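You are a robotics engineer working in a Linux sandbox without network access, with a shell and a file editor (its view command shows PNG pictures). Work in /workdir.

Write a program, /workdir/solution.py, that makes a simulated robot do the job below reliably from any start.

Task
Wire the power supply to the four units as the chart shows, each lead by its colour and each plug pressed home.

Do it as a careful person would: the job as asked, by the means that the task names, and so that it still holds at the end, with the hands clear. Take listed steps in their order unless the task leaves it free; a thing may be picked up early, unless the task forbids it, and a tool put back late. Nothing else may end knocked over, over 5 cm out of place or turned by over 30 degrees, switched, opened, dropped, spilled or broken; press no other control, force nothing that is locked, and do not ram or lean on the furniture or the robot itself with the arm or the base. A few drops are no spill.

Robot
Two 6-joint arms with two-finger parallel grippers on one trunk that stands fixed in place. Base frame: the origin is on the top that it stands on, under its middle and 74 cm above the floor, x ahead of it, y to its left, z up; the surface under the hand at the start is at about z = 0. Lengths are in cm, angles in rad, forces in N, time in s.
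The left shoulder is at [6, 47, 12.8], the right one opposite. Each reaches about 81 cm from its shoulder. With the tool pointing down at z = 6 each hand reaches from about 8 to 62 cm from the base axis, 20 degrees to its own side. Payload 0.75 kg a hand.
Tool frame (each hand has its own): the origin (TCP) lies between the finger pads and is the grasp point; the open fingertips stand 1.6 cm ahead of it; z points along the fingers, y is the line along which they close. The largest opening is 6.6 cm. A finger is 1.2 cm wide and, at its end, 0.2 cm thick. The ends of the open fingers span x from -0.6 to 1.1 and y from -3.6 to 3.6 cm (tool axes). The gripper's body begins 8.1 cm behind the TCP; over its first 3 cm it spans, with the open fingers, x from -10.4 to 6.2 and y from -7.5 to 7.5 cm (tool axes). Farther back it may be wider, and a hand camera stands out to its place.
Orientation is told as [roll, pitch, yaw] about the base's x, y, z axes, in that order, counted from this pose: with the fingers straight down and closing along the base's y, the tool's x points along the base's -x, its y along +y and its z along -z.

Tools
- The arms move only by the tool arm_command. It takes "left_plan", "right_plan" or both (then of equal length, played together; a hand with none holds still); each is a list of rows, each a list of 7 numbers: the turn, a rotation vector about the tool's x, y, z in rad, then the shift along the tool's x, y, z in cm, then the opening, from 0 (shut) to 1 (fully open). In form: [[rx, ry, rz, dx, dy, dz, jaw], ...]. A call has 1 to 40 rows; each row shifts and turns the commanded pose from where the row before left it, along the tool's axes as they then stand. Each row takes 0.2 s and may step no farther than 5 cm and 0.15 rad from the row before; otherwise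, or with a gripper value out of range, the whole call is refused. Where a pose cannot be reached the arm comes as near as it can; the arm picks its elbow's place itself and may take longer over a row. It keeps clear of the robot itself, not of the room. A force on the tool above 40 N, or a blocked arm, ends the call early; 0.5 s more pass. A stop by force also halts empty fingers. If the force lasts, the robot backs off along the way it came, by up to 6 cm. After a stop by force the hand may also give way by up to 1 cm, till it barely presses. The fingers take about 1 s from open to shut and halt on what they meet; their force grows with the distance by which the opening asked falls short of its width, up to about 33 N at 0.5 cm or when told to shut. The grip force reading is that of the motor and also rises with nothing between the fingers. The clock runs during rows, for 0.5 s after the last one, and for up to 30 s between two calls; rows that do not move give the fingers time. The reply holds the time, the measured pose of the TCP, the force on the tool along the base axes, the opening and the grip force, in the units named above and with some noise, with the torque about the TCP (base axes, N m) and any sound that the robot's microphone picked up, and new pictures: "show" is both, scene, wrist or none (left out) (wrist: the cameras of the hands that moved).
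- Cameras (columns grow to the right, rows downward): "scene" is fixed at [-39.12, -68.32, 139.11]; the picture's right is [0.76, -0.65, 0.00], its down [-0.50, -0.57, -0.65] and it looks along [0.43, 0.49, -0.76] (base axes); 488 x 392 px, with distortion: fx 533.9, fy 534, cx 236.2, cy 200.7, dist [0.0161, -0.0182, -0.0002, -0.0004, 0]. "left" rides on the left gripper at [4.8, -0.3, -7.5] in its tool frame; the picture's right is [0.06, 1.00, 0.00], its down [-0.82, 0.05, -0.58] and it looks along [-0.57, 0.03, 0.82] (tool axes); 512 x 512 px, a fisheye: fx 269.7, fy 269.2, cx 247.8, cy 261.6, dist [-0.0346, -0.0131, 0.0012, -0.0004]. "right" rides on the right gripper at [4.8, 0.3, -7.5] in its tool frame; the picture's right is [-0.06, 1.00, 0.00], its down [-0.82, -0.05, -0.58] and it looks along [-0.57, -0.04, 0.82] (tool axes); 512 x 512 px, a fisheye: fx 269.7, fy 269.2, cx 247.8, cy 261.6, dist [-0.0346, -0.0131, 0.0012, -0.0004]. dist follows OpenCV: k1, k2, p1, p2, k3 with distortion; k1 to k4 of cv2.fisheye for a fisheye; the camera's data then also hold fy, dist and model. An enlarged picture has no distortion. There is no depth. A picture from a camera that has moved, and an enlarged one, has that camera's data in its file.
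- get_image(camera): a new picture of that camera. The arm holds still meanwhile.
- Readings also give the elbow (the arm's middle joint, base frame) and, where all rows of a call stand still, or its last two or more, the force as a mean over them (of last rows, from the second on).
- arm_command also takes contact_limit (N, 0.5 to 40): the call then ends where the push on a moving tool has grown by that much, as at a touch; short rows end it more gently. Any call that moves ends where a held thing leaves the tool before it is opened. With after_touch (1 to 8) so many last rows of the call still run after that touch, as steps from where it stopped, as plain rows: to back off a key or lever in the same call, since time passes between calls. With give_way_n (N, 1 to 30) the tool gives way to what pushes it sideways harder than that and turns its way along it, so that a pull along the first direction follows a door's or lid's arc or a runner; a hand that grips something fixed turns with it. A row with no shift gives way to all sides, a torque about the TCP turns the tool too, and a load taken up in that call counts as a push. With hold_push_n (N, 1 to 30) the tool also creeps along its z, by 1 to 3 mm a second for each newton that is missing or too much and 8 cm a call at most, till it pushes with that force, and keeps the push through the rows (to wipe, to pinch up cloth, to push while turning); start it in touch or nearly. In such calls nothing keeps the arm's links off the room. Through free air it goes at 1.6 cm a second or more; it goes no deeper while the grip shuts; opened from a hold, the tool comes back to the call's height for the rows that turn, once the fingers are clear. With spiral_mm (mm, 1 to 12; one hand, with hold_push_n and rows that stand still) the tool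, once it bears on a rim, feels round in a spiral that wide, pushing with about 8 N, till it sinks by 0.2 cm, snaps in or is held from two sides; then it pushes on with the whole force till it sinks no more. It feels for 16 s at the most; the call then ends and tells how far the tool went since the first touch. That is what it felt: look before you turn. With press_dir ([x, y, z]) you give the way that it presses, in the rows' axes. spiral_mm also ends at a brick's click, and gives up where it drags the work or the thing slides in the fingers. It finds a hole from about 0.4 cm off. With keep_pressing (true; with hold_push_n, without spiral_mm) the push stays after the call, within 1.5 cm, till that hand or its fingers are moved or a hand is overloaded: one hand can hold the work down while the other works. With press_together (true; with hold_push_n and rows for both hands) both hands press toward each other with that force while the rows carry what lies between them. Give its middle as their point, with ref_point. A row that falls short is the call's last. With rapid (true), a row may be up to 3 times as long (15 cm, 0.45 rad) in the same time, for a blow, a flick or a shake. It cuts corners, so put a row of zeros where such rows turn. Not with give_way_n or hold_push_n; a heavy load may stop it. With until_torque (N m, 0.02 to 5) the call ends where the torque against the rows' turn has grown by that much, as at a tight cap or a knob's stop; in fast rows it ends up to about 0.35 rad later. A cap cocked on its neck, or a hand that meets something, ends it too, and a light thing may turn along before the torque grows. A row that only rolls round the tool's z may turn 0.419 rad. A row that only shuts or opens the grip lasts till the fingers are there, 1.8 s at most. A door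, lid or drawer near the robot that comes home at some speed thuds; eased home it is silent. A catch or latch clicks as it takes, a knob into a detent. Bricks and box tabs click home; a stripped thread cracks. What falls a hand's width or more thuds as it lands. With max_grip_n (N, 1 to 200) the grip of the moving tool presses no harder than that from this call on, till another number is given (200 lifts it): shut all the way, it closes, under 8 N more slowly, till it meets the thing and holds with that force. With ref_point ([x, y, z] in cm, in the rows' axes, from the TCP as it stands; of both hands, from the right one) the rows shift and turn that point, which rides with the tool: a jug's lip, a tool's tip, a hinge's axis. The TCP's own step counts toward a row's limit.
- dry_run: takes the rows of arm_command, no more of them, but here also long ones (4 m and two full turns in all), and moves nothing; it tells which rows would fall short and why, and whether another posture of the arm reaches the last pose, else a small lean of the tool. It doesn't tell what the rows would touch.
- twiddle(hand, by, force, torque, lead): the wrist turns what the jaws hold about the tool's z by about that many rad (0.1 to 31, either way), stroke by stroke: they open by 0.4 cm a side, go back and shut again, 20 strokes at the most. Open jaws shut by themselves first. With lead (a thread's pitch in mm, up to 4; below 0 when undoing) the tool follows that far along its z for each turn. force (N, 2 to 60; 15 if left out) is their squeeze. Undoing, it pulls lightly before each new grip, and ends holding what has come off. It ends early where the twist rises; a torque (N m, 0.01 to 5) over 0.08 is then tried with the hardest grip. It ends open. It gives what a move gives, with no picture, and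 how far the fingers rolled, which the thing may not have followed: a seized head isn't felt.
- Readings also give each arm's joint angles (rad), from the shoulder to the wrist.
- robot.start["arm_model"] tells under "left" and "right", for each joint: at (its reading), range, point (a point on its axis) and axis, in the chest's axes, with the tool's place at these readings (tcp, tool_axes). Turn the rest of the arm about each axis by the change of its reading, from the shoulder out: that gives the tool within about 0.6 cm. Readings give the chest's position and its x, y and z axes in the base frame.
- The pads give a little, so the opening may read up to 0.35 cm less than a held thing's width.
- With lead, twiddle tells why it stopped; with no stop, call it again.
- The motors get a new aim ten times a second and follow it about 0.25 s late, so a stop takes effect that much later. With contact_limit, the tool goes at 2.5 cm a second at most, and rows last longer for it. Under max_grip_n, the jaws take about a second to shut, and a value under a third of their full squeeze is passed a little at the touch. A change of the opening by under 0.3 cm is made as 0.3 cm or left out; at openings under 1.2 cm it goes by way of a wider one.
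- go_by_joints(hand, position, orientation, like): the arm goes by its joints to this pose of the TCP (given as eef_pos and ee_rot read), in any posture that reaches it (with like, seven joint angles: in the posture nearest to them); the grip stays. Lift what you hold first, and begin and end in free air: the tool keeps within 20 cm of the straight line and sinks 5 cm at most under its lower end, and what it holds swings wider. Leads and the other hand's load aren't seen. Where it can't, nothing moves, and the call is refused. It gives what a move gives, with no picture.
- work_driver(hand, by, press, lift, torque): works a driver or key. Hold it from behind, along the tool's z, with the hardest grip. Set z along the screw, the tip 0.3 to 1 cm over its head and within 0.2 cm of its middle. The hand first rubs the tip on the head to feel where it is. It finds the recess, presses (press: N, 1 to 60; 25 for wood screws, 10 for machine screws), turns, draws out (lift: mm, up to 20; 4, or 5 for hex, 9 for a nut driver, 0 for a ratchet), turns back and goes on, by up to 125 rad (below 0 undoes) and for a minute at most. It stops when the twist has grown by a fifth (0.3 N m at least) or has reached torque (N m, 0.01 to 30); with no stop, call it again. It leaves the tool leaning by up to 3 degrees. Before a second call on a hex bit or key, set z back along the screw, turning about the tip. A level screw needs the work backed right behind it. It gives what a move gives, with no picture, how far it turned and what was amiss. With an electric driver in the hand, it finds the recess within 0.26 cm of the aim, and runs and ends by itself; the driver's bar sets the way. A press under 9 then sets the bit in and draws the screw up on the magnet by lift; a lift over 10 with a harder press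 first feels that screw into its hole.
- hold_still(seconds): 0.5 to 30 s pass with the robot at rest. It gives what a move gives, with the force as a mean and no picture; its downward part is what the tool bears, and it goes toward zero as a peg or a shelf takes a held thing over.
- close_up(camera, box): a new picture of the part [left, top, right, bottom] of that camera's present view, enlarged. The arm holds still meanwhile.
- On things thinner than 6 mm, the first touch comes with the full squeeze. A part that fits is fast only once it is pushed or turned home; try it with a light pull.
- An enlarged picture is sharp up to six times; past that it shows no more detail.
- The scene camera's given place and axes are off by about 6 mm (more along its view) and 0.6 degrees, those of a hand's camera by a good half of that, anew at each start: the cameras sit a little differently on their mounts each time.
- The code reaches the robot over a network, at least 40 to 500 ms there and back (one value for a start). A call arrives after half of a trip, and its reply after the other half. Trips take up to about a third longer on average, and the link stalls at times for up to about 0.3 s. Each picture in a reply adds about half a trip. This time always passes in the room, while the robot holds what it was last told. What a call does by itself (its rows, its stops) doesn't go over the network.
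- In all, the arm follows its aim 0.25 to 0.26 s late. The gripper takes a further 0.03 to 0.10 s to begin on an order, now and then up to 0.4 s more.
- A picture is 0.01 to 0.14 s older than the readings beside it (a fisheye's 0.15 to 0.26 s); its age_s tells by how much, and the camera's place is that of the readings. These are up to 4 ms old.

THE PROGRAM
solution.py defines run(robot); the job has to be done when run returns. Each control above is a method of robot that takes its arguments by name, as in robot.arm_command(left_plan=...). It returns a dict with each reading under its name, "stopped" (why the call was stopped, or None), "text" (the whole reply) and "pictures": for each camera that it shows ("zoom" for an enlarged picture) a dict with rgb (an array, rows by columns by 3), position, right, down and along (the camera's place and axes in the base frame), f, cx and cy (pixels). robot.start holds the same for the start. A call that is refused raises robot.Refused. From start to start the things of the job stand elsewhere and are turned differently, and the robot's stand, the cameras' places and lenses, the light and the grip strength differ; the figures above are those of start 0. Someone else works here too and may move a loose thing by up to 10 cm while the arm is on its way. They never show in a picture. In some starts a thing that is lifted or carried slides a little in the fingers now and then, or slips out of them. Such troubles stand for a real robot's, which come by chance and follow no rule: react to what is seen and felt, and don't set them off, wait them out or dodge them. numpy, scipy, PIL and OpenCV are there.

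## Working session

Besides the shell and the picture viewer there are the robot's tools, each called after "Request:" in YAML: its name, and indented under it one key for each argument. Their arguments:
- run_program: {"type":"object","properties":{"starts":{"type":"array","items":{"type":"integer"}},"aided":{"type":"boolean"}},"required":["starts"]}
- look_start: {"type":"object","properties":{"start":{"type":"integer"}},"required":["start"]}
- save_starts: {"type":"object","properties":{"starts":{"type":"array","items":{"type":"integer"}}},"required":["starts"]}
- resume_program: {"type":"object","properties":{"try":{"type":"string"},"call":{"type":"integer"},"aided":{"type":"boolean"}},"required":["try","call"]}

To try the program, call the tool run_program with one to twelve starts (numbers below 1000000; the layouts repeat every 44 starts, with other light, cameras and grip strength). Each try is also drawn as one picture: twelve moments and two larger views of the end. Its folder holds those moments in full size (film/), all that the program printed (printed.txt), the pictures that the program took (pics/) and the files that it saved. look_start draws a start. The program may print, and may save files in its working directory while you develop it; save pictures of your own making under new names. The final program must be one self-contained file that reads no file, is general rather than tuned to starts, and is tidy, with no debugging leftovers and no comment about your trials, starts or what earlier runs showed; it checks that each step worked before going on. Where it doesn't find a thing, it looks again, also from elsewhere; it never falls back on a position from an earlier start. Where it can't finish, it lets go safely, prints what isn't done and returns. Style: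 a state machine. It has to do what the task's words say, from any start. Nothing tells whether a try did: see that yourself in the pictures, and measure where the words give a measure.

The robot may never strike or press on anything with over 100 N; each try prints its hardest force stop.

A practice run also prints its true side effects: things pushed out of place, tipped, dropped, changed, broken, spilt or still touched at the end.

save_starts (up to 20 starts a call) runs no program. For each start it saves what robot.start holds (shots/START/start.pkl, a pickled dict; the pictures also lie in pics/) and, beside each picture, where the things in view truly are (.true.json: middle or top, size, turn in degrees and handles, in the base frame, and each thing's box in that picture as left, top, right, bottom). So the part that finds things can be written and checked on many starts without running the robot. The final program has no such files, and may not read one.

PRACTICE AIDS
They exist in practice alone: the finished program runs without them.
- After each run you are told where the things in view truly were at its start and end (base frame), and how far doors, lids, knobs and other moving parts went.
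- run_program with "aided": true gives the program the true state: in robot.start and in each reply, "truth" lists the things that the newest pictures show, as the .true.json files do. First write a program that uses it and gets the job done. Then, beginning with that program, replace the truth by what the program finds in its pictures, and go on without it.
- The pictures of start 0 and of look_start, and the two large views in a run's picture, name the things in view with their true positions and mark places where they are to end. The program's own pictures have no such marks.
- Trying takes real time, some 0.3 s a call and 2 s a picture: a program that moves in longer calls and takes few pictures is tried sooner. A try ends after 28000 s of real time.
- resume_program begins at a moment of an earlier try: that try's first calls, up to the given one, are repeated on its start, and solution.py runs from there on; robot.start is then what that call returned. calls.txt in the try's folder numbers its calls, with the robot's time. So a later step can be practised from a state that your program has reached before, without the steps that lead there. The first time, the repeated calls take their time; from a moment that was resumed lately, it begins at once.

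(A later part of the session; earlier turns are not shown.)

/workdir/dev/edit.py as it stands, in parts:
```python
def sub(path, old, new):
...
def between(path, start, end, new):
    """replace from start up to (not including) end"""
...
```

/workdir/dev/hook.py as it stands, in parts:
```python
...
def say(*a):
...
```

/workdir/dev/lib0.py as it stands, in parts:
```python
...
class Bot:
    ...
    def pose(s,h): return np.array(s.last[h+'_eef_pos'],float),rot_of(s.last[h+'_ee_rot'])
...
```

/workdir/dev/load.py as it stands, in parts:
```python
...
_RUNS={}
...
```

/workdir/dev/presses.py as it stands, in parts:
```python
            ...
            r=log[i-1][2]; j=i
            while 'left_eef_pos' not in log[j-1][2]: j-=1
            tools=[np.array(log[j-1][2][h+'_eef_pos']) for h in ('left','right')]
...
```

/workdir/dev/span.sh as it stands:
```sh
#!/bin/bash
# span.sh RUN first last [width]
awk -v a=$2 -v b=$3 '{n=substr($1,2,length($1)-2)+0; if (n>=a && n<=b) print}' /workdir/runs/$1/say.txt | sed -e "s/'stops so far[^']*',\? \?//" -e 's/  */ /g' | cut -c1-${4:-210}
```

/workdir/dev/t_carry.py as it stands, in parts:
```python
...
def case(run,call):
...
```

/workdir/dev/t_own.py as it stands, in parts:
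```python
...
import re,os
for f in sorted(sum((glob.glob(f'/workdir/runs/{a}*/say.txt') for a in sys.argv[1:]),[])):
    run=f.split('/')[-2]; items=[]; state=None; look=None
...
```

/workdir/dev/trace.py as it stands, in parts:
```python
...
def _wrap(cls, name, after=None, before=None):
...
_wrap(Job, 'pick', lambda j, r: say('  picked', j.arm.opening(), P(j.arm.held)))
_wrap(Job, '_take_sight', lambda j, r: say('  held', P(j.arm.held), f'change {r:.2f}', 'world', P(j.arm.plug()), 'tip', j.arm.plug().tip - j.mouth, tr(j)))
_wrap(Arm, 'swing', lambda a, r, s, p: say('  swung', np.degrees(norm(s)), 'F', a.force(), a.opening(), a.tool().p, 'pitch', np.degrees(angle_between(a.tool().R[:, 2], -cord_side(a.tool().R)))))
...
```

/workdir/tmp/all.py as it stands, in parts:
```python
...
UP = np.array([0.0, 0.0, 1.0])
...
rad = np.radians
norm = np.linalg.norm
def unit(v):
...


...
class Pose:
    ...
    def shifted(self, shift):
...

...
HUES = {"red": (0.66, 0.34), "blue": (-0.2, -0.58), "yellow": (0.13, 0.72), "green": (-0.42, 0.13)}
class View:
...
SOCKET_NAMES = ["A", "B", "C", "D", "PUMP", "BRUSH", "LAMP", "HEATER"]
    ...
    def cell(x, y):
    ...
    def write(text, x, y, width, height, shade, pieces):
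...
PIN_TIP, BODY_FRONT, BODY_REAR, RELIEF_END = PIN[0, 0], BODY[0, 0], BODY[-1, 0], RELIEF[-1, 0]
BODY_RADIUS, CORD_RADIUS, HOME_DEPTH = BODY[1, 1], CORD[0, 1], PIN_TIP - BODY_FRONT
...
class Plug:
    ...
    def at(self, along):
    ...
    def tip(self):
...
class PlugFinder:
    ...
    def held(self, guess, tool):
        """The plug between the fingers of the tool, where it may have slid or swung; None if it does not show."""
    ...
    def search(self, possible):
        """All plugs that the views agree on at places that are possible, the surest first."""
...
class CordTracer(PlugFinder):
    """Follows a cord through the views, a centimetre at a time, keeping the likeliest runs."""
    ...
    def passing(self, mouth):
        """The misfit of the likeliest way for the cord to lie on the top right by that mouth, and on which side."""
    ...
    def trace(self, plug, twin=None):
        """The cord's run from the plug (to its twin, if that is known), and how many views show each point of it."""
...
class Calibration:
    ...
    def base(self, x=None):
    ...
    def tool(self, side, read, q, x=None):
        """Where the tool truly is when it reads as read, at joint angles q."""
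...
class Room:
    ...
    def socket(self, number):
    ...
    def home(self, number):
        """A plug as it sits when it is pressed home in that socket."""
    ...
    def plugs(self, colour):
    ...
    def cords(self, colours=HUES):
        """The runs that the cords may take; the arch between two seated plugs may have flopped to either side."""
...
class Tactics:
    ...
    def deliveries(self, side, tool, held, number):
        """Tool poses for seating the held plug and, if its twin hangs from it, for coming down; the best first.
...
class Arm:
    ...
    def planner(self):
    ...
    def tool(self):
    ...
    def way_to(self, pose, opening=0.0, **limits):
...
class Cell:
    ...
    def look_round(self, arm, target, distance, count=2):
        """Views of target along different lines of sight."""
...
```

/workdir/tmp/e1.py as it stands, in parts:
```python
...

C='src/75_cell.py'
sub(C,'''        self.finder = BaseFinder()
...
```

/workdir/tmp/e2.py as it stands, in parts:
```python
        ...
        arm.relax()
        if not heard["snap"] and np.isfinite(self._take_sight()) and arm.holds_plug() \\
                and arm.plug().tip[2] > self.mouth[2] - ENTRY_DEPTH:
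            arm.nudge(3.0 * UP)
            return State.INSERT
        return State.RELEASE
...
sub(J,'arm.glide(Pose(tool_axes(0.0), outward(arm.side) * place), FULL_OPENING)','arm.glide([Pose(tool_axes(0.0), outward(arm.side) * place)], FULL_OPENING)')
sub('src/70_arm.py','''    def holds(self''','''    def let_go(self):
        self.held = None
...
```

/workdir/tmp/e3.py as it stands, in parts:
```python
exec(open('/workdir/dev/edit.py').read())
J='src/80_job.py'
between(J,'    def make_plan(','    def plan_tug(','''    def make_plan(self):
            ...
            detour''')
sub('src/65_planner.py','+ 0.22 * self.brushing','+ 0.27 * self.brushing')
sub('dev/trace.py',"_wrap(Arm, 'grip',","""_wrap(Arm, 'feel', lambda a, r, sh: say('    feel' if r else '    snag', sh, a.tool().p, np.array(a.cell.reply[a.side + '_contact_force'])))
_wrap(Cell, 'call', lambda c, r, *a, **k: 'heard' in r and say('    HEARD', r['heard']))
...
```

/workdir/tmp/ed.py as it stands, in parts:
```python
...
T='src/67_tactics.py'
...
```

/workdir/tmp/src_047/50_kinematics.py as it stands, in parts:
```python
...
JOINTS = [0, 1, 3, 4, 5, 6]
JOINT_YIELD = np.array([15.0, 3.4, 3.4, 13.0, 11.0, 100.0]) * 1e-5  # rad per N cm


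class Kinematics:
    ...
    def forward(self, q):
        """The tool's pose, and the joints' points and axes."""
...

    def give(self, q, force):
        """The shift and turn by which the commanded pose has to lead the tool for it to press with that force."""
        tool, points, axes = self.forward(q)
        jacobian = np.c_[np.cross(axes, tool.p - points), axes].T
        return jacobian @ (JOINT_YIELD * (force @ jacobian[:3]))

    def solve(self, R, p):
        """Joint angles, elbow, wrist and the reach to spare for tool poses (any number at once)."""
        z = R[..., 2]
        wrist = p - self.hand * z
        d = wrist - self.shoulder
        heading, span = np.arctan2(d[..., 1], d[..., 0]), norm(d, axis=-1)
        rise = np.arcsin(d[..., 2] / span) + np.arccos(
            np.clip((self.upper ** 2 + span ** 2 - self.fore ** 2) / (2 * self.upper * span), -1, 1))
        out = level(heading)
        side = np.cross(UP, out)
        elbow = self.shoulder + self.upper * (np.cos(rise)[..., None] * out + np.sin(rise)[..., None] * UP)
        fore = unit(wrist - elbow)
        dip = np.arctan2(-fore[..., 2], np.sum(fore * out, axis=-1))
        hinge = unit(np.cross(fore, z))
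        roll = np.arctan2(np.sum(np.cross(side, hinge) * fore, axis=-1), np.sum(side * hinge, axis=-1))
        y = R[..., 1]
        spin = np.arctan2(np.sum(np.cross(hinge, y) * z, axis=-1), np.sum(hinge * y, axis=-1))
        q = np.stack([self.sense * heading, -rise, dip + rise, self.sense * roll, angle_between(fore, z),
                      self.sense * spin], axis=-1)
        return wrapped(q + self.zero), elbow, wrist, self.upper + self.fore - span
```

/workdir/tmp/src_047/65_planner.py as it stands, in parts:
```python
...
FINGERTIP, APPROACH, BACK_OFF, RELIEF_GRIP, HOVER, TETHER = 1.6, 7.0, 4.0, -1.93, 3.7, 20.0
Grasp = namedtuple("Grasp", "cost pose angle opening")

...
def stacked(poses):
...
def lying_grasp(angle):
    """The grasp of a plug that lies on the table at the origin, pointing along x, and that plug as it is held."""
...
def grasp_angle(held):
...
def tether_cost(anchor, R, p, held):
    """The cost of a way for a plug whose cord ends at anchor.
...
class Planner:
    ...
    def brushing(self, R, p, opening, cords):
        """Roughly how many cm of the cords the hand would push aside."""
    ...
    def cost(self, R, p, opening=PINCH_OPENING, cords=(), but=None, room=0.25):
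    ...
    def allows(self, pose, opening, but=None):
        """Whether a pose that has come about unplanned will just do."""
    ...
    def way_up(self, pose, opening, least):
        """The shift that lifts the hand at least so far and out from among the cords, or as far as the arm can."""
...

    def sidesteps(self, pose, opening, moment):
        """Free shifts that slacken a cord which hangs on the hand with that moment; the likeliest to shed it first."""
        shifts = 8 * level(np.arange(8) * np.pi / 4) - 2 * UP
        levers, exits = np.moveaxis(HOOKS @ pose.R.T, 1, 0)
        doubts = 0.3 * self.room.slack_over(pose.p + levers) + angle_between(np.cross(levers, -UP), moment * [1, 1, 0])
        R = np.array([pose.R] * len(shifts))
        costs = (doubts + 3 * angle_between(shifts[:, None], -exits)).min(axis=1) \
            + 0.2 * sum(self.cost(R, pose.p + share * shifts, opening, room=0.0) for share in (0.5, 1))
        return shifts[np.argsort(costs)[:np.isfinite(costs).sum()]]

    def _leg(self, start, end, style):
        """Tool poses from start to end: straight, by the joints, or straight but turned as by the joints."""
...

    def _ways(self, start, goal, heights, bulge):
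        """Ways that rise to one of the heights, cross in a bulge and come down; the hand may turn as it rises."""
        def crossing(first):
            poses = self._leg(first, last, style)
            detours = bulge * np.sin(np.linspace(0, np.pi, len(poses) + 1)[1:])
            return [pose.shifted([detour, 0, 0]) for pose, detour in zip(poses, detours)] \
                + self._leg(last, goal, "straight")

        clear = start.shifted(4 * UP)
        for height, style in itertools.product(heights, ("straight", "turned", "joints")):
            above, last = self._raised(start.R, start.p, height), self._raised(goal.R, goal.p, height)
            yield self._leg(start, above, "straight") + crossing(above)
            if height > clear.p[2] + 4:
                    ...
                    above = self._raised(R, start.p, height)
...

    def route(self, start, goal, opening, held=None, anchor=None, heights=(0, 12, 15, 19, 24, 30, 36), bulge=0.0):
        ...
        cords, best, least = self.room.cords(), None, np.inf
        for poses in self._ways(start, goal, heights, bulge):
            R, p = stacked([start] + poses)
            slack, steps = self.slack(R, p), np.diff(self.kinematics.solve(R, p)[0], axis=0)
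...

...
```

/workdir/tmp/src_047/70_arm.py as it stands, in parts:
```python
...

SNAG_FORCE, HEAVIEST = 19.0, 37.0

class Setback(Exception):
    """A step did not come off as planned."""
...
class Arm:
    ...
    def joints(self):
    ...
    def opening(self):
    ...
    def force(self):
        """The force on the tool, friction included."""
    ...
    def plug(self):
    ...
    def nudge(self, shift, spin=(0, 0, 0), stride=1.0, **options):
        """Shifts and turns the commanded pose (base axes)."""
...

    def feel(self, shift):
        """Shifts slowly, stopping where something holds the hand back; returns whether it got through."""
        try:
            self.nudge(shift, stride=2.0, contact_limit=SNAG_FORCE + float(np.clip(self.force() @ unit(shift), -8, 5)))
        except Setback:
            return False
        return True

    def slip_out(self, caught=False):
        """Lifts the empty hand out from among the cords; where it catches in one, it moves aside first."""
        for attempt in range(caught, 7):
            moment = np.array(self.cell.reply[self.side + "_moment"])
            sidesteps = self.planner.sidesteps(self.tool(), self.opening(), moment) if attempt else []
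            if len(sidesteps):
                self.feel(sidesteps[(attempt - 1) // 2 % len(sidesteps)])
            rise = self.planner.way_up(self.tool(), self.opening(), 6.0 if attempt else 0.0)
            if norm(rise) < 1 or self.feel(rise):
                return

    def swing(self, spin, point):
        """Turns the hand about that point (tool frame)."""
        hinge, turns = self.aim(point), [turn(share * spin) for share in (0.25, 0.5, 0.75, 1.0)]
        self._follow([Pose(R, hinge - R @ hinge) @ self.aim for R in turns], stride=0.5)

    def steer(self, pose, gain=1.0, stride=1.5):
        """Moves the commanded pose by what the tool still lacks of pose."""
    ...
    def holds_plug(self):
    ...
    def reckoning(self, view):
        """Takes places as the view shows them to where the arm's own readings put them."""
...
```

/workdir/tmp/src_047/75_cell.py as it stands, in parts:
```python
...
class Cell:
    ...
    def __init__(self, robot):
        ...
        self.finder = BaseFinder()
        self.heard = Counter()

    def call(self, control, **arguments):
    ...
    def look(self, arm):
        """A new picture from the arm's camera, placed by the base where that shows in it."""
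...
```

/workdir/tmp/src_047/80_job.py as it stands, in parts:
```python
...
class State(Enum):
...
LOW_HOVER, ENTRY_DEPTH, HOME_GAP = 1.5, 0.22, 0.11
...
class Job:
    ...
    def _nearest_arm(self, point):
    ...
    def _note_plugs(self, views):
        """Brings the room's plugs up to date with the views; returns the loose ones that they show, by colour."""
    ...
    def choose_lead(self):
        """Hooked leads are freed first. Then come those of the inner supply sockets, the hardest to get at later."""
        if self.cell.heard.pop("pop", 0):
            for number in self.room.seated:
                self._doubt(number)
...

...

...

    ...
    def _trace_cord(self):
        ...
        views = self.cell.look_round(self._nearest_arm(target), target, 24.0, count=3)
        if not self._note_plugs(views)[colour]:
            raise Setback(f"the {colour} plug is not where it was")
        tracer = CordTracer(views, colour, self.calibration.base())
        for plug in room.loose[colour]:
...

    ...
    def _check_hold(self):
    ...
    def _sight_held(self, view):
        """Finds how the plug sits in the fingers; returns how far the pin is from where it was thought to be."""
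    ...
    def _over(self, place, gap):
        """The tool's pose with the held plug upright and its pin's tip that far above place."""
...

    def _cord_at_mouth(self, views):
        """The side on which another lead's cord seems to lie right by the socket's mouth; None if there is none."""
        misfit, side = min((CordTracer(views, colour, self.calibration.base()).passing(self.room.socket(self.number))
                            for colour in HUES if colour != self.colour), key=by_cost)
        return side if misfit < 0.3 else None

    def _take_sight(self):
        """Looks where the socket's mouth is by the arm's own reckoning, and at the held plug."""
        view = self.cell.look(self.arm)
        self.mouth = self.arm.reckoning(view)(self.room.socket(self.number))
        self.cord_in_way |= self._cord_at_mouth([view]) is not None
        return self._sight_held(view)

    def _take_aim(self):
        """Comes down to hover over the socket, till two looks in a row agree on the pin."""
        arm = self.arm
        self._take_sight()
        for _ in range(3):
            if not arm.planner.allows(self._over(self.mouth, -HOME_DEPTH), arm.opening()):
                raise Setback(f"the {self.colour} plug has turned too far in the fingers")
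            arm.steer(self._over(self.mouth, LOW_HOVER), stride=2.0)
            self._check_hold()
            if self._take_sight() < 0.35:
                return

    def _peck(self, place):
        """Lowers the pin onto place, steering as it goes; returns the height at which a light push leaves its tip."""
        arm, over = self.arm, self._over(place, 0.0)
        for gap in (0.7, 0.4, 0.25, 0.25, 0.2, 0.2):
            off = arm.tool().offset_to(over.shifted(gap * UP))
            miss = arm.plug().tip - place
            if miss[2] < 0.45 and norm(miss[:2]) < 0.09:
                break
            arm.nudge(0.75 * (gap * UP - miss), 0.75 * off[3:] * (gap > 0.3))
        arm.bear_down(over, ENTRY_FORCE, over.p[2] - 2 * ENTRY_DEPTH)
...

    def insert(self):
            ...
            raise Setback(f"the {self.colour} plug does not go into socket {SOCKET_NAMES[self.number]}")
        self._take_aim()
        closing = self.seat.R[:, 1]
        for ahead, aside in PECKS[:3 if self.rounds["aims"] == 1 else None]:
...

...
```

```bash
cd /workdir && cat dev/t_carry.py dev/edit.py
```

```text
# t_carry.py run colour call socket side held_centre held_axis
exec(open('/workdir/dev/load.py').read())
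import re
def case(run,call):
    txt=open(f'/workdir/runs/{run}/say.txt').read()
    L=[(int(m[1]),m[2]) for m in re.finditer(r'^\[(\d+)\] (.*)',txt,re.M) if int(m[1])<=call]
    plan=[l for _,l in L if l.startswith('plan ')][-1].split(); look=[i for i,l in L if l.startswith('look')][-1]
    c,a=[np.array(x.split(),float) for x in re.findall(r'\[([^\]]*)\]',[l for _,l in L if 'picked' in l][-1])]
    cell,views,tr=at_calls(run,[look]); cell.reply=_RUNS[run][0][1][call-1][2]
    side,colour,number=plan[1],plan[5],SOCKET_NAMES.index(plan[-1]); arm=cell.arms[side]; arm.held=Plug(c,a); room=cell.room
    room.loose[colour]=[p for p in room.loose[colour] if norm((p.centre-arm.tool().p)[:2])>3][:1-sum(v==colour for v in room.seated.values())]
    return cell,arm,colour,number,Tactics(room,colour,_RUNS[run][1][0]['wiring'][colour])
if __name__=='__main__':
  for spec in sys.argv[1:]:
    run,call=spec.split(':'); cell,arm,colour,number,T=case(run,int(call))
    D=T.deliveries(arm.side,arm.tool(),arm.held,number); print(spec,len(D),'q',arm.joints(),'slack',arm.planner.slack(*stacked([arm.tool()])),np.degrees(grasp_angle(arm.held)))
    for d in D[:12:4]:
        g=d.seat.shifted(HOVER*UP) if d.descent is None else d.descent[0]
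        anchor=next((t.at(RELIEF_END) for t in cell.room.plugs(colour)),None)
        print('  ',round(d.cost,1),g.p,arm.kinematics.solve(g.R,g.p)[0],arm.way_to(g) is not None, arm.way_to(g,heights=(31,38)) is not None if d.descent else arm.way_to(g,anchor=anchor) is not None)
def sub(path, old, new):
    path='/workdir/'+path; s=open(path).read(); assert s.count(old)==1,(path,old[:60],s.count(old)); open(path,'w').write(s.replace(old,new))
def between(path, start, end, new):
    """replace from start up to (not including) end"""
    path='/workdir/'+path; s=open(path).read(); assert s.count(start)==1,(path,start,s.count(start))
    i=s.index(start); j=len(s) if end is None else s.index(end,i+1); open(path,'w').write(s[:i]+new+s[j:])
```

```bash
cd /workdir && python - <<'EOF'
exec(open('dev/edit.py').read())
between('src/65_planner.py','    def _ways(self, start, goal, heights, bulge):','        clear = start.shifted(4 * UP)','''    def _ways(self, start, goal, heights, bulge):
        """Ways that rise to one of the heights, cross with that bulge and come down; the hand may turn as it rises."""
        def crossing(first):
            poses = self._leg(first, last, style)
            shares = np.sin(np.linspace(0, np.pi, len(poses) + 1)[1:])
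            return [pose.shifted(share * bulge) for pose, share in zip(poses, shares)] \\
                + self._leg(last, goal, "straight")

''')
sub('src/65_planner.py','''        for poses in self._ways(start, goal, heights, bulge):
''','''        bulges = np.array([(bulge, 0.0, dome) for dome in ((0,) if anchor is None else DOMES)])
        for poses in itertools.chain(*(self._ways(start, goal, heights, each) for each in bulges)):
''')
sub('src/65_planner.py','''Grasp = namedtuple''','''# A plug on a taut cord cannot rise where it is, but can cross over the other leads in a dome this high.
DOMES = (0, 6, 12)
Grasp = namedtuple''')
EOF
cat > dev/t_dome.py <<'EOF'
__name__='x'
exec(open('/workdir/dev/t_carry.py').read())
for f in sorted(sum((glob.glob(f'/workdir/runs/{a}*/say.txt') for a in sys.argv[1:]),[])):
    run=f.split('/')[-2]
    for call in [int(m[1]) for m in re.finditer(r'^\[(\d+)\] == carry',open(f).read(),re.M)]:
        try: cell,arm,colour,number,T=case(run,call)
        except Exception as e: print(run,call,repr(e)); continue
        if len(T.open)!=1 or len(cell.room.seated)<3: continue
        if 'left_eef_pos' not in cell.reply: cell.reply=next(x[2] for x in _RUNS[run][0][1][call-1::-1] if 'left_eef_pos' in x[2])
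        if grasp_angle(arm.held)>rad(66): arm.held=lying_grasp(rad(58))[1]
        D=T.deliveries(arm.side,arm.tool(),arm.held,number)
        if not D: continue
        g=D[0].seat.shifted(HOVER*UP); anchor=next(t.at(RELIEF_END) for t in cell.room.plugs(colour)); out=[]
        for DOMES in ((0,),(0,6,12)):
            t=time.time(); w=arm.way_to(g,anchor=anchor)
            if w is None: out.append('none'); continue
            R,p=stacked([arm.tool()]+w); sweeps = norm(np.diff(p[:, :2], axis=0), axis=1) + 12 * norm(np.diff(R, axis=0), axis=(1, 2))
            out.append(f"z{p[:,2].max():.0f} brush {arm.planner.brushing(R[1:],p[1:],1.15,cell.room.cords())@(0.1+0.15*sweeps):.0f} teth {tether_cost(anchor,R,p,arm.held):.0f} str {norm(p + R @ arm.held.at(RELIEF_END) - anchor, axis=1).max():.0f} {time.time()-t:.0f}s")
        print(run[-3:],call,SOCKET_NAMES[number],' | '.join(out),flush=True)
    _RUNS.clear()
EOF
sed -i "s/cell,views,tr=at_calls(run,\[look\]); cell.reply=_RUNS\[run\]\[0\]\[1\]\[call-1\]\[2\]/cell,views,tr=at_calls(run,[look]); cell.reply=next(x[2] for x in _RUNS[run][0][1][call-1::-1] if 'left_eef_pos' in x[2])/" dev/t_carry.py
(python dev/t_dome.py 047_start6 > tmp/d1.txt & python dev/t_dome.py 047_start7 047_start8 047_start9 > tmp/d2.txt; wait); cat tmp/d1.txt tmp/d2.txt
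```

```text
t64 261 C z19 brush 1 teth 0 str 17 0s | z19 brush 1 teth 0 str 17 1s
t64 356 B z19 brush 3 teth 2 str 19 0s | z24 brush 2 teth 2 str 19 1s
t64 446 BRUSH z19 brush 4 teth 2 str 20 0s | z23 brush 2 teth 2 str 20 1s
t65 213 B z19 brush 0 teth 0 str 19 0s | z24 brush 0 teth 0 str 19 1s
t65 296 D z15 brush 7 teth 2 str 18 0s | z21 brush 4 teth 0 str 18 1s
t65 426 A z19 brush 6 teth 2 str 20 0s | z26 brush 3 teth 0 str 18 1s
t66 280 B z19 brush 0 teth 0 str 17 0s | z24 brush 0 teth 0 str 16 1s
t66 522 BRUSH z19 brush 2 teth 2 str 20 0s | z21 brush 1 teth 1 str 18 1s
t66 640 A z19 brush 5 teth 1 str 20 0s | z25 brush 2 teth 0 str 18 1s
t67 233 C z19 brush 1 teth 0 str 18 0s | z19 brush 1 teth 0 str 18 1s
t67 311 B z19 brush 4 teth 2 str 19 0s | z24 brush 2 teth 2 str 19 1s
t67 387 BRUSH z19 brush 5 teth 1 str 19 0s | z22 brush 3 teth 1 str 19 1s
t68 264 B z19 brush 0 teth 0 str 18 0s | z24 brush 0 teth 0 str 19 1s
t68 375 D z19 brush 3 teth 2 str 20 0s | z21 brush 3 teth 0 str 18 1s
t68 445 D z15 brush 5 teth 2 str 20 0s | z21 brush 2 teth 1 str 20 1s
t68 592 A z19 brush 7 teth 1 str 20 0s | z26 brush 3 teth 0 str 18 1s
t69 310 C z19 brush 1 teth 0 str 19 0s | z19 brush 1 teth 0 str 19 1s
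t69 391 B z19 brush 3 teth 3 str 19 0s | z25 brush 2 teth 3 str 19 1s
t69 580 BRUSH z19 brush 1 teth 2 str 20 0s | z23 brush 1 teth 0 str 18 1s
t69 907 BRUSH z19 brush 2 teth 5 str 20 0s | z21 brush 3 teth 2 str 18 1s
t72 160 B z19 brush 0 teth 0 str 18 0s | z24 brush 0 teth 1 str 19 1s
t72 255 D z20 brush 1 teth 3 str 20 0s | z25 brush 1 teth 3 str 20 1s
t72 363 A z15 brush 6 teth 3 str 19 0s | z21 brush 4 teth 0 str 19 1s
t73 235 B z19 brush 1 teth 8 str 22 0s | z25 brush 3 teth 5 str 20 1s
t73 258 B z12 brush 0 teth 1 str 19 0s | z20 brush 0 teth 0 str 19 1s
t73 358 D z15 brush 6 teth 1 str 18 0s | z21 brush 3 teth 0 str 18 1s
t73 483 A z19 brush 4 teth 2 str 21 0s | z21 brush 3 teth 0 str 18 1s
t88 228 B z19 brush 0 teth 0 str 18 0s | z24 brush 0 teth 0 str 19 1s
t88 321 BRUSH z22 brush 4 teth 2 str 20 0s | z23 brush 2 teth 0 str 18 1s
t88 410 A z19 brush 9 teth 18 str 21 0s | z25 brush 2 teth 16 str 19 1s
t91 209 B z19 brush 1 teth 3 str 20 0s | z23 brush 1 teth 3 str 20 1s
t91 323 BRUSH z19 brush 0 teth 2 str 20 0s | z24 brush 1 teth 0 str 19 1s
t91 428 A z19 brush 4 teth 1 str 20 0s | z25 brush 1 teth 2 str 20 1s
t92 183 B z12 brush 0 teth 1 str 19 0s | z24 brush 0 teth 0 str 19 1s
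t92 265 BRUSH z19 brush 4 teth 2 str 21 0s | z24 brush 2 teth 0 str 18 1s
t92 359 A z19 brush 6 teth 1 str 20 0s | z27 brush 1 teth 1 str 19 1s
t93 348 C z19 brush 1 teth 0 str 19 0s | z19 brush 1 teth 0 str 19 1s
t93 455 B z19 brush 4 teth 13 str 22 0s | z22 brush 8 teth 8 str 21 1s
t93 551 BRUSH z19 brush 1 teth 2 str 20 0s | z21 brush 1 teth 0 str 18 1s
t93 666 BRUSH z15 brush 2 teth 1 str 18 0s | z15 brush 2 teth 1 str 18 1s
```

```bash
cd /workdir && python - <<'EOF'
import re,glob,numpy as np
G=[]
for f in sorted(glob.glob('runs/04[4-7]_*/say.txt')):
    state=None; cur=[]
    for l in open(f):
        m=re.match(r'\[(\d+)\] (.*)',l)
        if not m: continue
        if m[2].startswith('== '):
            if cur: G.append((f[5:-8],cur[0][0],cur[0][1],cur[0][3],[c[2] for c in cur],m[2].split()[1]))
            state=m[2].split()[1]; cur=[]
        elif state=='inspect' and m[2].startswith('  seated') and 'gap' in m[2]:
            c=np.array(re.search(r'\[([^\]]*)\]',m[2])[1].split(),float); T=[np.array(eval(x)) for x in re.findall(r'\[[^\]]*\]',m[2].split('TRUE')[1])]
            if T: cur.append((int(m[1]),m[2].split()[1],float(re.search(r'gap (\S+)',m[2])[1]),min(T,key=lambda t:np.linalg.norm(t-c))[2]))
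for g in G:
    if g[3]<6.15: print(*g)
EOF
```

```text
044_start114 343 D 6.0 [0.26] regrip
044_start114 376 D 6.0 [0.21, 0.11, 0.52] free_cord
044_start114 419 D 6.0 [-0.1] choose_lead
044_start114 497 LAMP 6.0 [0.3] regrip
044_start114 530 LAMP 6.0 [-0.02] choose_lead
044_start114 617 A 6.0 [-0.0, 0.41] free_cord
044_start114 668 A 6.0 [0.14, -0.06] choose_lead
044_start45 538 LAMP 6.0 [0.18, 0.09, 0.12] free_cord
044_start45 594 LAMP 6.0 [-0.0, -0.05] choose_lead
044_start45 911 B 6.0 [-0.23] choose_lead
044_start52 502 A 6.0 [0.04, 0.38] free_cord
044_start52 556 A 6.0 [0.01, 0.12, 0.0] choose_lead
044_start56 410 LAMP 6.0 [0.05, 0.07, 0.17, -0.03] choose_lead
044_start58 357 LAMP 6.0 [-0.12] choose_lead
044_start58 400 A 6.0 [0.02, 0.46] free_cord
044_start58 440 A 6.0 [0.03, 0.06] choose_lead
044_start61 459 LAMP 6.0 [-0.01] choose_lead
044_start61 499 A 6.0 [0.09, 0.27] free_cord
044_start61 553 A 6.0 [0.04, -0.02] choose_lead
044_start62 251 C 6.0 [-0.04] choose_lead
044_start71 517 LAMP 6.0 [-0.07] choose_lead
044_start99 533 BRUSH 6.0 [0.37] free_cord
044_start99 569 BRUSH 6.0 [-0.11] choose_lead
045_start107 56 D 6.0 [-0.06] choose_lead
047_start64 473 BRUSH 6.0 [0.02, 0.07] choose_lead
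047_start67 416 LAMP 6.0 [0.1, -0.04] choose_lead
047_start68 505 D 6.0 [-0.07] choose_lead
047_start69 937 LAMP 6.0 [0.35] free_cord
047_start69 975 LAMP 6.0 [-0.1] choose_lead
047_start73 459 LAMP 6.0 [0.16, 0.01, -0.07] choose_lead
047_start92 244 D 6.0 [0.02, -0.08] choose_lead
047_start92 381 A 6.0 [0.03, -0.01] choose_lead
047_start93 689 BRUSH 6.0 [-0.05] choose_lead
```

```bash
cd /workdir && python - <<'EOF'
exec(open('dev/edit.py').read())
# friction model
sub('src/50_kinematics.py','''* 1e-5  # rad per N cm
''','''* 1e-5  # rad per N cm
JOINT_FRICTION = np.array([15.0, 200.0, 165.0, 5.0, 15.0, 0.0])  # N cm
''')
between('src/50_kinematics.py','    def give(self, q, force):','    def solve(self, R, p):','''    def _jacobian(self, q):
        tool, points, axes = self.forward(q)
        return np.c_[np.cross(axes, tool.p - points), axes].T

    def give(self, q, force):
        """The shift and turn by which the commanded pose has to lead the tool for it to press with that force."""
        jacobian = self._jacobian(q)
        return jacobian @ (JOINT_YIELD * (force @ jacobian[:3]))

    def drag(self, q, way):
        """The force that the joints' friction shows as while the tool moves that way."""
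        return JOINT_FRICTION @ np.abs(np.linalg.pinv(self._jacobian(q))[:, :3] @ way)

''')
sub('src/70_arm.py','SNAG_FORCE, HEAVIEST = 19.0, 37.0','SNAG_FORCE, HEAVIEST = 7.0, 37.0')
between('src/70_arm.py','    def feel(self, shift):','    def swing(self, spin, point):','''    def feel(self, shift):
        """Shifts slowly, stopping where something holds the hand back; returns whether it got through."""
        friction_to_come = self.kinematics.drag(self.joints(), unit(shift)) + self.force() @ unit(shift)
        try:
            self.nudge(shift, stride=2.0, contact_limit=SNAG_FORCE + float(np.clip(friction_to_come, 0, 28)))
        except Setback:
            return False
        return True

    def slip_out(self, caught=False):
        """Lifts the empty hand out from among the cords; where it catches in one, it moves aside first."""
        blocked = []
        for attempt in range(caught, 8):
            if attempt:
                self.cell.strained = True
                moment = np.array(self.cell.reply[self.side + "_moment"])
                for step in self.planner.sidesteps(self.tool(), self.opening(), moment, blocked)[:1]:
                    blocked += [] if self.feel(step) else [step]
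            rise = self.planner.way_up(self.tool(), self.opening(), 6.0 if attempt else 0.0)
            if norm(rise) < 1 or self.feel(rise):
                return

''')
sub('src/65_planner.py','def sidesteps(self, pose, opening, moment):','def sidesteps(self, pose, opening, moment, blocked):')
sub('src/65_planner.py','''            + 0.2 * sum(self.cost(R, pose.p + share * shifts, opening, room=0.0) for share in (0.5, 1))
''','''            + 0.2 * sum(self.cost(R, pose.p + share * shifts, opening, room=0.0) for share in (0.5, 1)) \\
            + sum(5 * (norm(shifts - shift, axis=1) < 1) for shift in blocked)
''')
sub('src/75_cell.py','        self.heard = Counter()\n','        self.heard, self.strained = Counter(), False\n')
sub('src/80_job.py','''        if self.cell.heard.pop("pop", 0):
            for number''','''        if self.cell.heard.pop("pop", 0) or self.cell.strained:
            self.cell.strained = False
            for number''')
# own cord
between('src/80_job.py','    def _cord_at_mouth(self, views):','    def _peck(self, place):','''    def _cord_at_mouth(self, views):
        """The side on which a cord seems to lie right by the socket's mouth; None if there is none."""
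        plugs = {self.colour: self.room.home(self.number)} if self.number in self.room.seated else {}
        tracers = [CordTracer(views, colour, self.calibration.base(), plugs.get(colour)) for colour in HUES]
        misfit, side = min((tracer.passing(self.room.socket(self.number)) for tracer in tracers), key=by_cost)
        return side if misfit < 0.3 else None

    def _look_at_base(self):
        """A view that shows where the base now stands; the hand draws back till it has one."""
        for _ in range(3):
            view = self.cell.look(self.arm)
            if view.marks:
                return view
            self.arm.feel(3.0 * UP - 1.5 * self.seat.R[:, 2])
        raise Setback(f"socket {SOCKET_NAMES[self.number]} is not to be seen")

    def _take_sight(self, view):
        """Notes where the socket's mouth is by the arm's own reckoning, and looks at the held plug."""
        self.mouth = self.arm.reckoning(view)(self.room.socket(self.number))
        self.cord_in_way |= self._cord_at_mouth([view]) is not None
        return self._sight_held(view)

    def _take_aim(self):
        """Comes down to hover over the socket, till two looks in a row agree on the pin."""
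        arm = self.arm
        for _ in range(3):
            if not arm.planner.allows(self._over(self.mouth, -HOME_DEPTH), arm.opening()):
                raise Setback(f"the {self.colour} plug has turned too far in the fingers")
            arm.steer(self._over(self.mouth, LOW_HOVER), stride=2.0)
            self._check_hold()
            if self._take_sight(self.cell.look(arm)) < 0.35:
                return

''')
sub('src/80_job.py','''        self._take_aim()
        closing''','''        self._take_sight(self._look_at_base())
        if norm((arm.plug().tip - self.mouth)[:2]) > 2.5:
            return State.CARRY
        self._take_aim()
        closing''')
sub('src/80_job.py','''        if not heard["snap"] and np.isfinite(self._take_sight()) and arm.holds_plug() \\
                and arm.plug().tip[2] > self.mouth[2] - ENTRY_DEPTH:
            arm.nudge(3.0 * UP)
''','''        if not heard["snap"] and np.isfinite(self._take_sight(self.cell.look(arm))) and arm.holds_plug() \\
                and not ENTRY_DEPTH < self.mouth[2] - arm.plug().tip[2] < HOME_DEPTH + 0.5:
            arm.nudge((self.mouth[2] + 3.0 - arm.plug().tip[2]) * UP)
''')
sub('src/80_job.py','''        if not self._note_plugs(views)[colour]:
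            raise''','''        self._note_plugs(views)
        if not room.loose[colour] or not views:
            raise''')
s=open('dev/trace.py').read().replace("_wrap(Job, '_take_sight', lambda j, r: say(","_wrap(Job, '_take_sight', lambda j, r, v: say("); open('dev/trace.py','w').write(s)
EOF
awk 'length>120' src/*.py; grep -h "held " runs/04[47]_*/say.txt | sed -e 's/.*tip \[//' -e 's/\].*//' | awk '{d=sqrt($1*$1+$2*$2); if (d>1.5 || $3<-0.9) print d,$3}'; dev/span.sh 047_start72 395 405 170
```

```text
0 
1.58937 -1.44
0.164924 -0.92
0 
0 
0 
0 
0 
0 
1.05119 -1.05
0.266271 -0.92
0.446542 -0.94
1.55926 -0.21
0.715052 -0.94
0 
0.117047 -0.92
0.414849 -1.63
0 
2.12269 3.41
0 
0.711758 -1.04
[395] seated A None dist 26 TRUE [35.1, 11.4, 6.0] y92 t1 [40.9, 20.7, 3.3] y21 t11
[395] cord at mouth -105 1
[395] == choose_lead red t=684 wall=1988
[395] == find_plugs red t=684 wall=1988
[397] look left marks 14 tool [45.71 20.62 16.38] resid [-0.02 0.05 0.05]
[399] look left marks 16 tool [47.15 28.94 14.17] resid [ 0.02 0.05 -0.05]
[399] note red ['[40.85 20.3 3.12] ax[ 0.1 0.33 -0.94] s0.81'] 1 TRUE [35.1, 11.4, 6.0] y92 t1 [40.9, 20.7, 3.3] y21 t11
[399] == make_plan red t=692 wall=2002
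[399] == plan_tug red t=692 wall=2002
[401] look left marks 18 tool [40.02 26.45 20.83] resid [ 0.14 -0.03 0.01]
[403] look left marks 18 tool [37.58 17.37 23.26] resid [-0.04 -0.04 -0.02]
[405] look left marks 15 tool [33.87 22.3 21.33] resid [-0.01 0. -0.01]
[405] note red [] 0 TRUE [35.1, 11.4, 6.0] y92 t1 [40.9, 20.7, 3.3] y21 t11
[405] !! SETBACK plan_tug the red plug is not where it was []
[405] == recover red t=704 wall=2023
[405] == choose_lead red t=704 wall=2023
[405] == find_plugs red t=704 wall=2023
```

```bash
cd /workdir && python - <<'EOF'
exec(open('dev/edit.py').read())
between('src/80_job.py','''        room, colour = self.room, self.colour
        target = np.mean([plug.at(RELIEF_END - 4)''','        tracer = CordTracer(views, colour','''        room, colour, known = self.room, self.colour, self.room.loose[self.colour]
        target = np.mean([plug.at(RELIEF_END - 4) for plug in known], axis=0)
        views = self.cell.look_round(self._nearest_arm(target), target, 24.0, count=3)
        if not views:
            raise Setback(f"the {colour} cord is out of the cameras' sight")
        self._note_plugs(views)
        room.loose[colour] = room.loose[colour] or known
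''')
EOF
grep -h snaps runs/047_start{66,72,91,93,69}/say.txt | cut -c1-260; dev/brief.sh 047_start69 130 | sed -n 14,60p
```

```text
[667] snaps [(30, 0), (40, 0), (65, 0), (139, 1), (185, 2), (227, 3), (252, 3), (312, 4), (342, 4), (368, 4), (401, 4), (435, 4), (440, 4), (462, 4), (504, 5), (547, 6), (569, 6), (622, 7), (662, 8), (666, 8)] wall 2515
[622] snaps [(30, 0), (66, 1), (105, 2), (145, 3), (179, 4), (237, 5), (278, 6), (300, 6), (336, 7), (384, 8), (395, 7), (405, 7), (415, 7), (437, 7), (447, 7), (457, 7), (467, 7), (477, 7), (487, 7), (497, 7), (507, 7), (517, 7), (527, 7), (537, 7), (547, 7),
[452] snaps [(30, 0), (40, 0), (78, 1), (119, 2), (194, 3), (228, 4), (307, 5), (346, 6), (367, 6), (412, 7), (447, 8), (451, 8)] wall 1858
[694] snaps [(30, 0), (127, 1), (295, 2), (333, 3), (368, 4), (411, 5), (434, 5), (484, 6), (535, 7), (632, 8), (642, 7), (687, 8), (689, 8), (693, 8)] wall 2906
[980] snaps [(28, 0), (38, 0), (166, 1), (207, 2), (289, 3), (332, 4), (370, 5), (452, 6), (531, 7), (558, 7), (784, 7), (796, 7), (846, 7), (867, 7), (892, 7), (927, 8), (934, 8), (973, 8), (975, 8), (979, 8)] wall 3724
[350] landing [14.53 16.11 0.64] cs -120 bearing -160
[351] landed TRUE [30.4, 22.1, 9.7] y-31 t2 [14.4, 15.0, 1.3] y95 t60
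[374] plan left 52 cost 12.0 blue [14.41 14.91 1.04] B 
[457] plan right 58 cost 17.5 green [ 27.06 -10.47 0.7 ] D 
[477] landing [28.17 -8.18 0.64] cs 119 bearing -140
[478] landed TRUE [30.9, -6.8, 1.6] y170 t48 [41.4, 2.6, 10.0] y-166 t3
[531] == inspect green t=642 wall=2029
[534] == regrip green t=645 wall=2035
[562] plan left 52 cost 4.8 green [30.56 -6.82 1.66] BRUSH 
[776] !! SETBACK insert the green plug does not go into socket BRUSH []
[789] plan right 52 cost 9.7 green [27.66 -3.73 0.73] BRUSH 
[793] !! SETBACK pick the green plug lies too close to something []
[814] plan right 70 cost 19.7 green [27.13 -3.55 0.77] (array([ 36.65, -14.53, 0.64]), -30) BRUSH 
[843] !! SETBACK pick the green plug keeps moving away []
[856] plan right -90 cost 28.2 green [27.7 -3.14 0.72] (array([ 36.17, -16.48, 0.64]), -105) overhang 4.3 
[864] !! SETBACK pinch_cord the fingers did not close on the green cord alone []
[877] plan right 52 cost 28.5 green [27.79 -3.18 0.85] (array([ 36.66, -14.55, 0.64]), -30) overhang 7.3 
[896] plan right 58 cost 7.3 green [37.77 -7.59 1.24] BRUSH 
[927] == verify green t=1088 wall=3513
[934] == inspect green t=1099 wall=3529
[941] == regrip red t=1108 wall=3543
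[973] == inspect red t=1142 wall=3706
[975] == verify red t=1142 wall=3708
[979] == verify red t=1149 wall=3719
[980] wall 3724
```

```bash
cd /workdir && dev/span.sh 047_start69 579 776 250 | grep -E "==|held|pecked|look" | sed -e 's/ax\[[^]]*\] s/s/2' -e 's/\[41.3, 3.0, 6.1\] y-16. t.//' | cut -c1-200 | awk '/pecked/{printf "%s ", $3; next} {print}' | head -40
```

```text
[580] == carry green t=698 wall=2207
[581] == insert green t=704 wall=2230
[582] look left marks 12 tool [30.32 16.03 10.55] resid [ 0.05 -0. 0.05]
[583] held [ 0.04 -0.59 1.32] ax[ 0.84 -0.06 0.54] s0.94 change inf world [31.22 15.21 9.77] s0.94 tip [ 0.12 -0.15 2.85] TRUE [31.1, 16.0, 9.8] y103 t6 
[585] look left marks 10 tool [30.26 16.11 9.31] resid [ 0. 0.04 -0.07]
[586] held [ 0.04 -0.59 1.32] ax[ 0.84 -0.06 0.54] s0.94 change inf world [31.15 15.29 8.53] s0.94 tip [ 0.08 -0.11 1.73] TRUE [31.1, 16.0, 8.5] y103 t6 
[588] look left marks 11 tool [30.23 16.24 9.07] resid [0.01 0.01 0.08]
[589] held [ 0.04 -0.59 1.32] ax[ 0.84 -0.06 0.54] s0.94 change inf world [31.11 15.42 8.29] s0.94 tip [0.03 0.03 1.34] TRUE [31.0, 16.1, 8.3] y103 t6 
[591] look left marks 11 tool [30.19 16.28 9. ] resid [-0. -0.02 0.08]
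[592] held [ 0.04 -0.59 1.32] ax[ 0.84 -0.06 0.54] s0.94 change inf world [31.07 15.46 8.21] s0.94 tip [-0. 0.14 1.26] TRUE [31.0, 16.2, 8.2] y103 t7 
0.04 -0.02 0.02 [620] == insert green t=733 wall=2348
[621] look left marks 12 tool [29.74 16.63 9.95] resid [-0.02 0.01 0.1 ]
[622] held [ 0.04 -0.59 1.32] ax[ 0.84 -0.06 0.54] s0.94 change inf world [30.61 15.82 9.14] s0.94 tip [-0.44 0.51 2.18] TRUE [30.6, 16.5, 9.2] y102 t8 
[624] look left marks 12 tool [30.12 16.31 9.85] resid [ 0.06 -0.08 0. ]
[625] held [ 0.04 -0.59 1.32] ax[ 0.84 -0.06 0.54] s0.94 change inf world [31.01 15.49 9.08] s0.94 tip [-0.12 0.19 2.21] TRUE [31.0, 16.2, 9.1] y103 t6 
[627] look left marks 11 tool [30.36 16.06 9.21] resid [ 0.03 -0.06 0.04]
[628] held [ 0.04 -0.59 1.32] ax[ 0.84 -0.06 0.54] s0.94 change inf world [31.25 15.23 8.43] s0.94 tip [ 0.14 -0.04 1.52] TRUE [31.2, 15.9, 8.4] y103 t6 
[630] look left marks 11 tool [30.31 16.13 9.05] resid [-0.04 0.05 0.05]
[631] held [ 0.04 -0.59 1.32] ax[ 0.84 -0.06 0.54] s0.94 change inf world [31.2 15.31 8.26] s0.94 tip [ 0.16 -0.08 1.35] TRUE [31.2, 16.0, 8.3] y103 t7 
0.03 0.01 0.02 0.01 0.00 -0.02 0.00 [700] == insert green t=800 wall=2592
[701] look left marks 13 tool [29.5 16.66 9.87] resid [-0.02 0.04 0.11]
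[702] held [ 0.04 -0.59 1.32] ax[ 0.84 -0.06 0.54] s0.94 change inf world [30.39 15.87 9.05] s0.94 tip [-0.65 0.54 2.08] TRUE [30.3, 16.6, 9.1] y103 t8 [41.4, 3.0, 6.1] y-165 t1
[704] look left marks 12 tool [30.16 16.33 10.09] resid [ 0.08 -0.11 0.09]
[705] held [ 0.04 -0.59 1.32] ax[ 0.84 -0.06 0.54] s0.94 change inf world [31.04 15.5 9.32] s0.94 tip [-0.13 0.24 2.36] TRUE [31.0, 16.1, 9.3] y103 t6 [41.4, 3.0, 6.1] y-165 t1
[707] look left marks 11 tool [30.31 16.06 9.06] resid [-0. -0. -0.16]
[708] held [ 0.04 -0.59 1.32] ax[ 0.84 -0.06 0.54] s0.94 change inf world [31.19 15.23 8.27] s0.94 tip [ 0.08 -0.11 1.56] TRUE [31.1, 15.9, 8.3] y103 t7 [41.4, 3.0, 6.1] y-165 t1
[710] look left marks 11 tool [30.34 15.96 9.07] resid [-0.02 0.02 0.09]
[711] held [ 0.04 -0.59 1.32] ax[ 0.84 -0.06 0.54] s0.94 change inf world [31.22 15.13 8.29] s0.94 tip [ 0.15 -0.25 1.34] TRUE [31.2, 15.9, 8.3] y103 t7 [41.4, 3.0, 6.1] y-165 t1
0.07 0.00 0.00 -0.01 0.02 0.01 0.01 [776] == insert green t=863 wall=2854
[776] == recover green t=863 wall=2854
```

```bash
cd /workdir && dev/span.sh 047_start93 550 642 250 | grep -E "==|held|pecked|look" | sed -e 's/ax\[[^]]*\] s/s/2' -e 's/\[39.4, 3.7, 6.0\] y-15. t.//' | cut -c1-200 | awk '/pecked/{printf "%s ", $3; next} {print}' | head -30
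```

```text
[551] == carry green t=752 wall=2188
[552] == insert green t=757 wall=2214
[553] look left marks 12 tool [29.21 17.18 10.33] resid [-0.01 -0.03 0.01]
[554] held [0.17 0. 1.27] ax[ 0.82 -0.01 0.57] s0.96 change 0.13 world [30.08 16.71 9.51] s0.96 tip [ 0.13 -0.08 2.64] TRUE [29.8, 16.8, 9.4] y72 t4 [39.3, 3.7, 6.0] y-157 t1
[556] look left marks 13 tool [29.11 17.57 8.87] resid [-0.01 -0.01 0.03]
[557] held [-0.3 0.02 1.58] ax[ 0.91 -0.02 0.4 ] s0.92 change 0.26 world [30.43 16.93 8.21] s0.92 tip [0.05 0.49 1.36] TRUE [29.7, 17.2, 8.0] y71 t1 [39.3, 3.7, 6.0] y-157 t1
-0.08 -0.18 0.03 [585] == insert green t=788 wall=2395
[586] look left marks 12 tool [28.14 18.03 9.37] resid [-0.02 -0.02 0.01]
[587] held [-0.3 0.02 1.58] ax[ 0.91 -0.02 0.4 ] s0.92 change inf world [29.54 17.35 8.98] s0.92 tip [-0.47 0.76 2.1 ] TRUE [28.9, 17.6, 8.7] y69 t22 
[589] look left marks 10 tool [28.51 17.33 9.18] resid [-0.04 -0.02 0.06]
[590] held [-0.3 0.02 1.58] ax[ 0.91 -0.02 0.4 ] s0.92 change inf world [29.91 16.64 8.81] s0.92 tip [-0.06 -0.04 1.88] TRUE [29.3, 16.9, 8.5] y69 t23 
[592] look left marks 9 tool [28.58 17.27 9. ] resid [-0.01 -0.01 0.05]
[593] held [-0.3 0.02 1.58] ax[ 0.91 -0.02 0.4 ] s0.92 change inf world [29.99 16.58 8.64] s0.92 tip [ 0.02 -0.11 1.71] TRUE [29.4, 16.8, 8.3] y69 t24 
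[595] look left marks 9 tool [28.67 17.45 8.73] resid [-0.03 0.01 0.04]
[596] held [-0.3 0.02 1.58] ax[ 0.91 -0.02 0.4 ] s0.92 change inf world [30.08 16.77 8.37] s0.92 tip [0.15 0.07 1.46] TRUE [29.5, 17.0, 8.1] y69 t24 
-0.02 -0.14 0.24 [620] == press green t=818 wall=2556
[628] look left marks 0 tool [27.98 17.63 6.24] resid [ 0. -0. -0.]
[629] held [-0.3 0.02 1.58] ax[ 0.91 -0.02 0.4 ] s0.92 change inf world [29.37 16.93 5.83] s0.92 tip [-0.65 0.29 -1.04] TRUE [28.5, 17.3, 6.4] y71 t36 [39.3, 3.7, 6.0] y-158 t0
[629] == release green t=826 wall=2614
[632] == choose_lead green t=831 wall=2638
[632] == inspect green t=831 wall=2638
[635] look left marks 16 tool [21.12 17.11 17.95] resid [ 0.03 -0.04 0.01]
[638] look left marks 12 tool [25.29 9.73 17.86] resid [ 0.04 -0. 0.01]
[641] look left marks 11 tool [35.96 27.46 14.84] resid [ 0.02 -0.01 -0.02]
[642] == choose_lead green t=843 wall=2658
[642] == find_plugs green t=843 wall=2658
```

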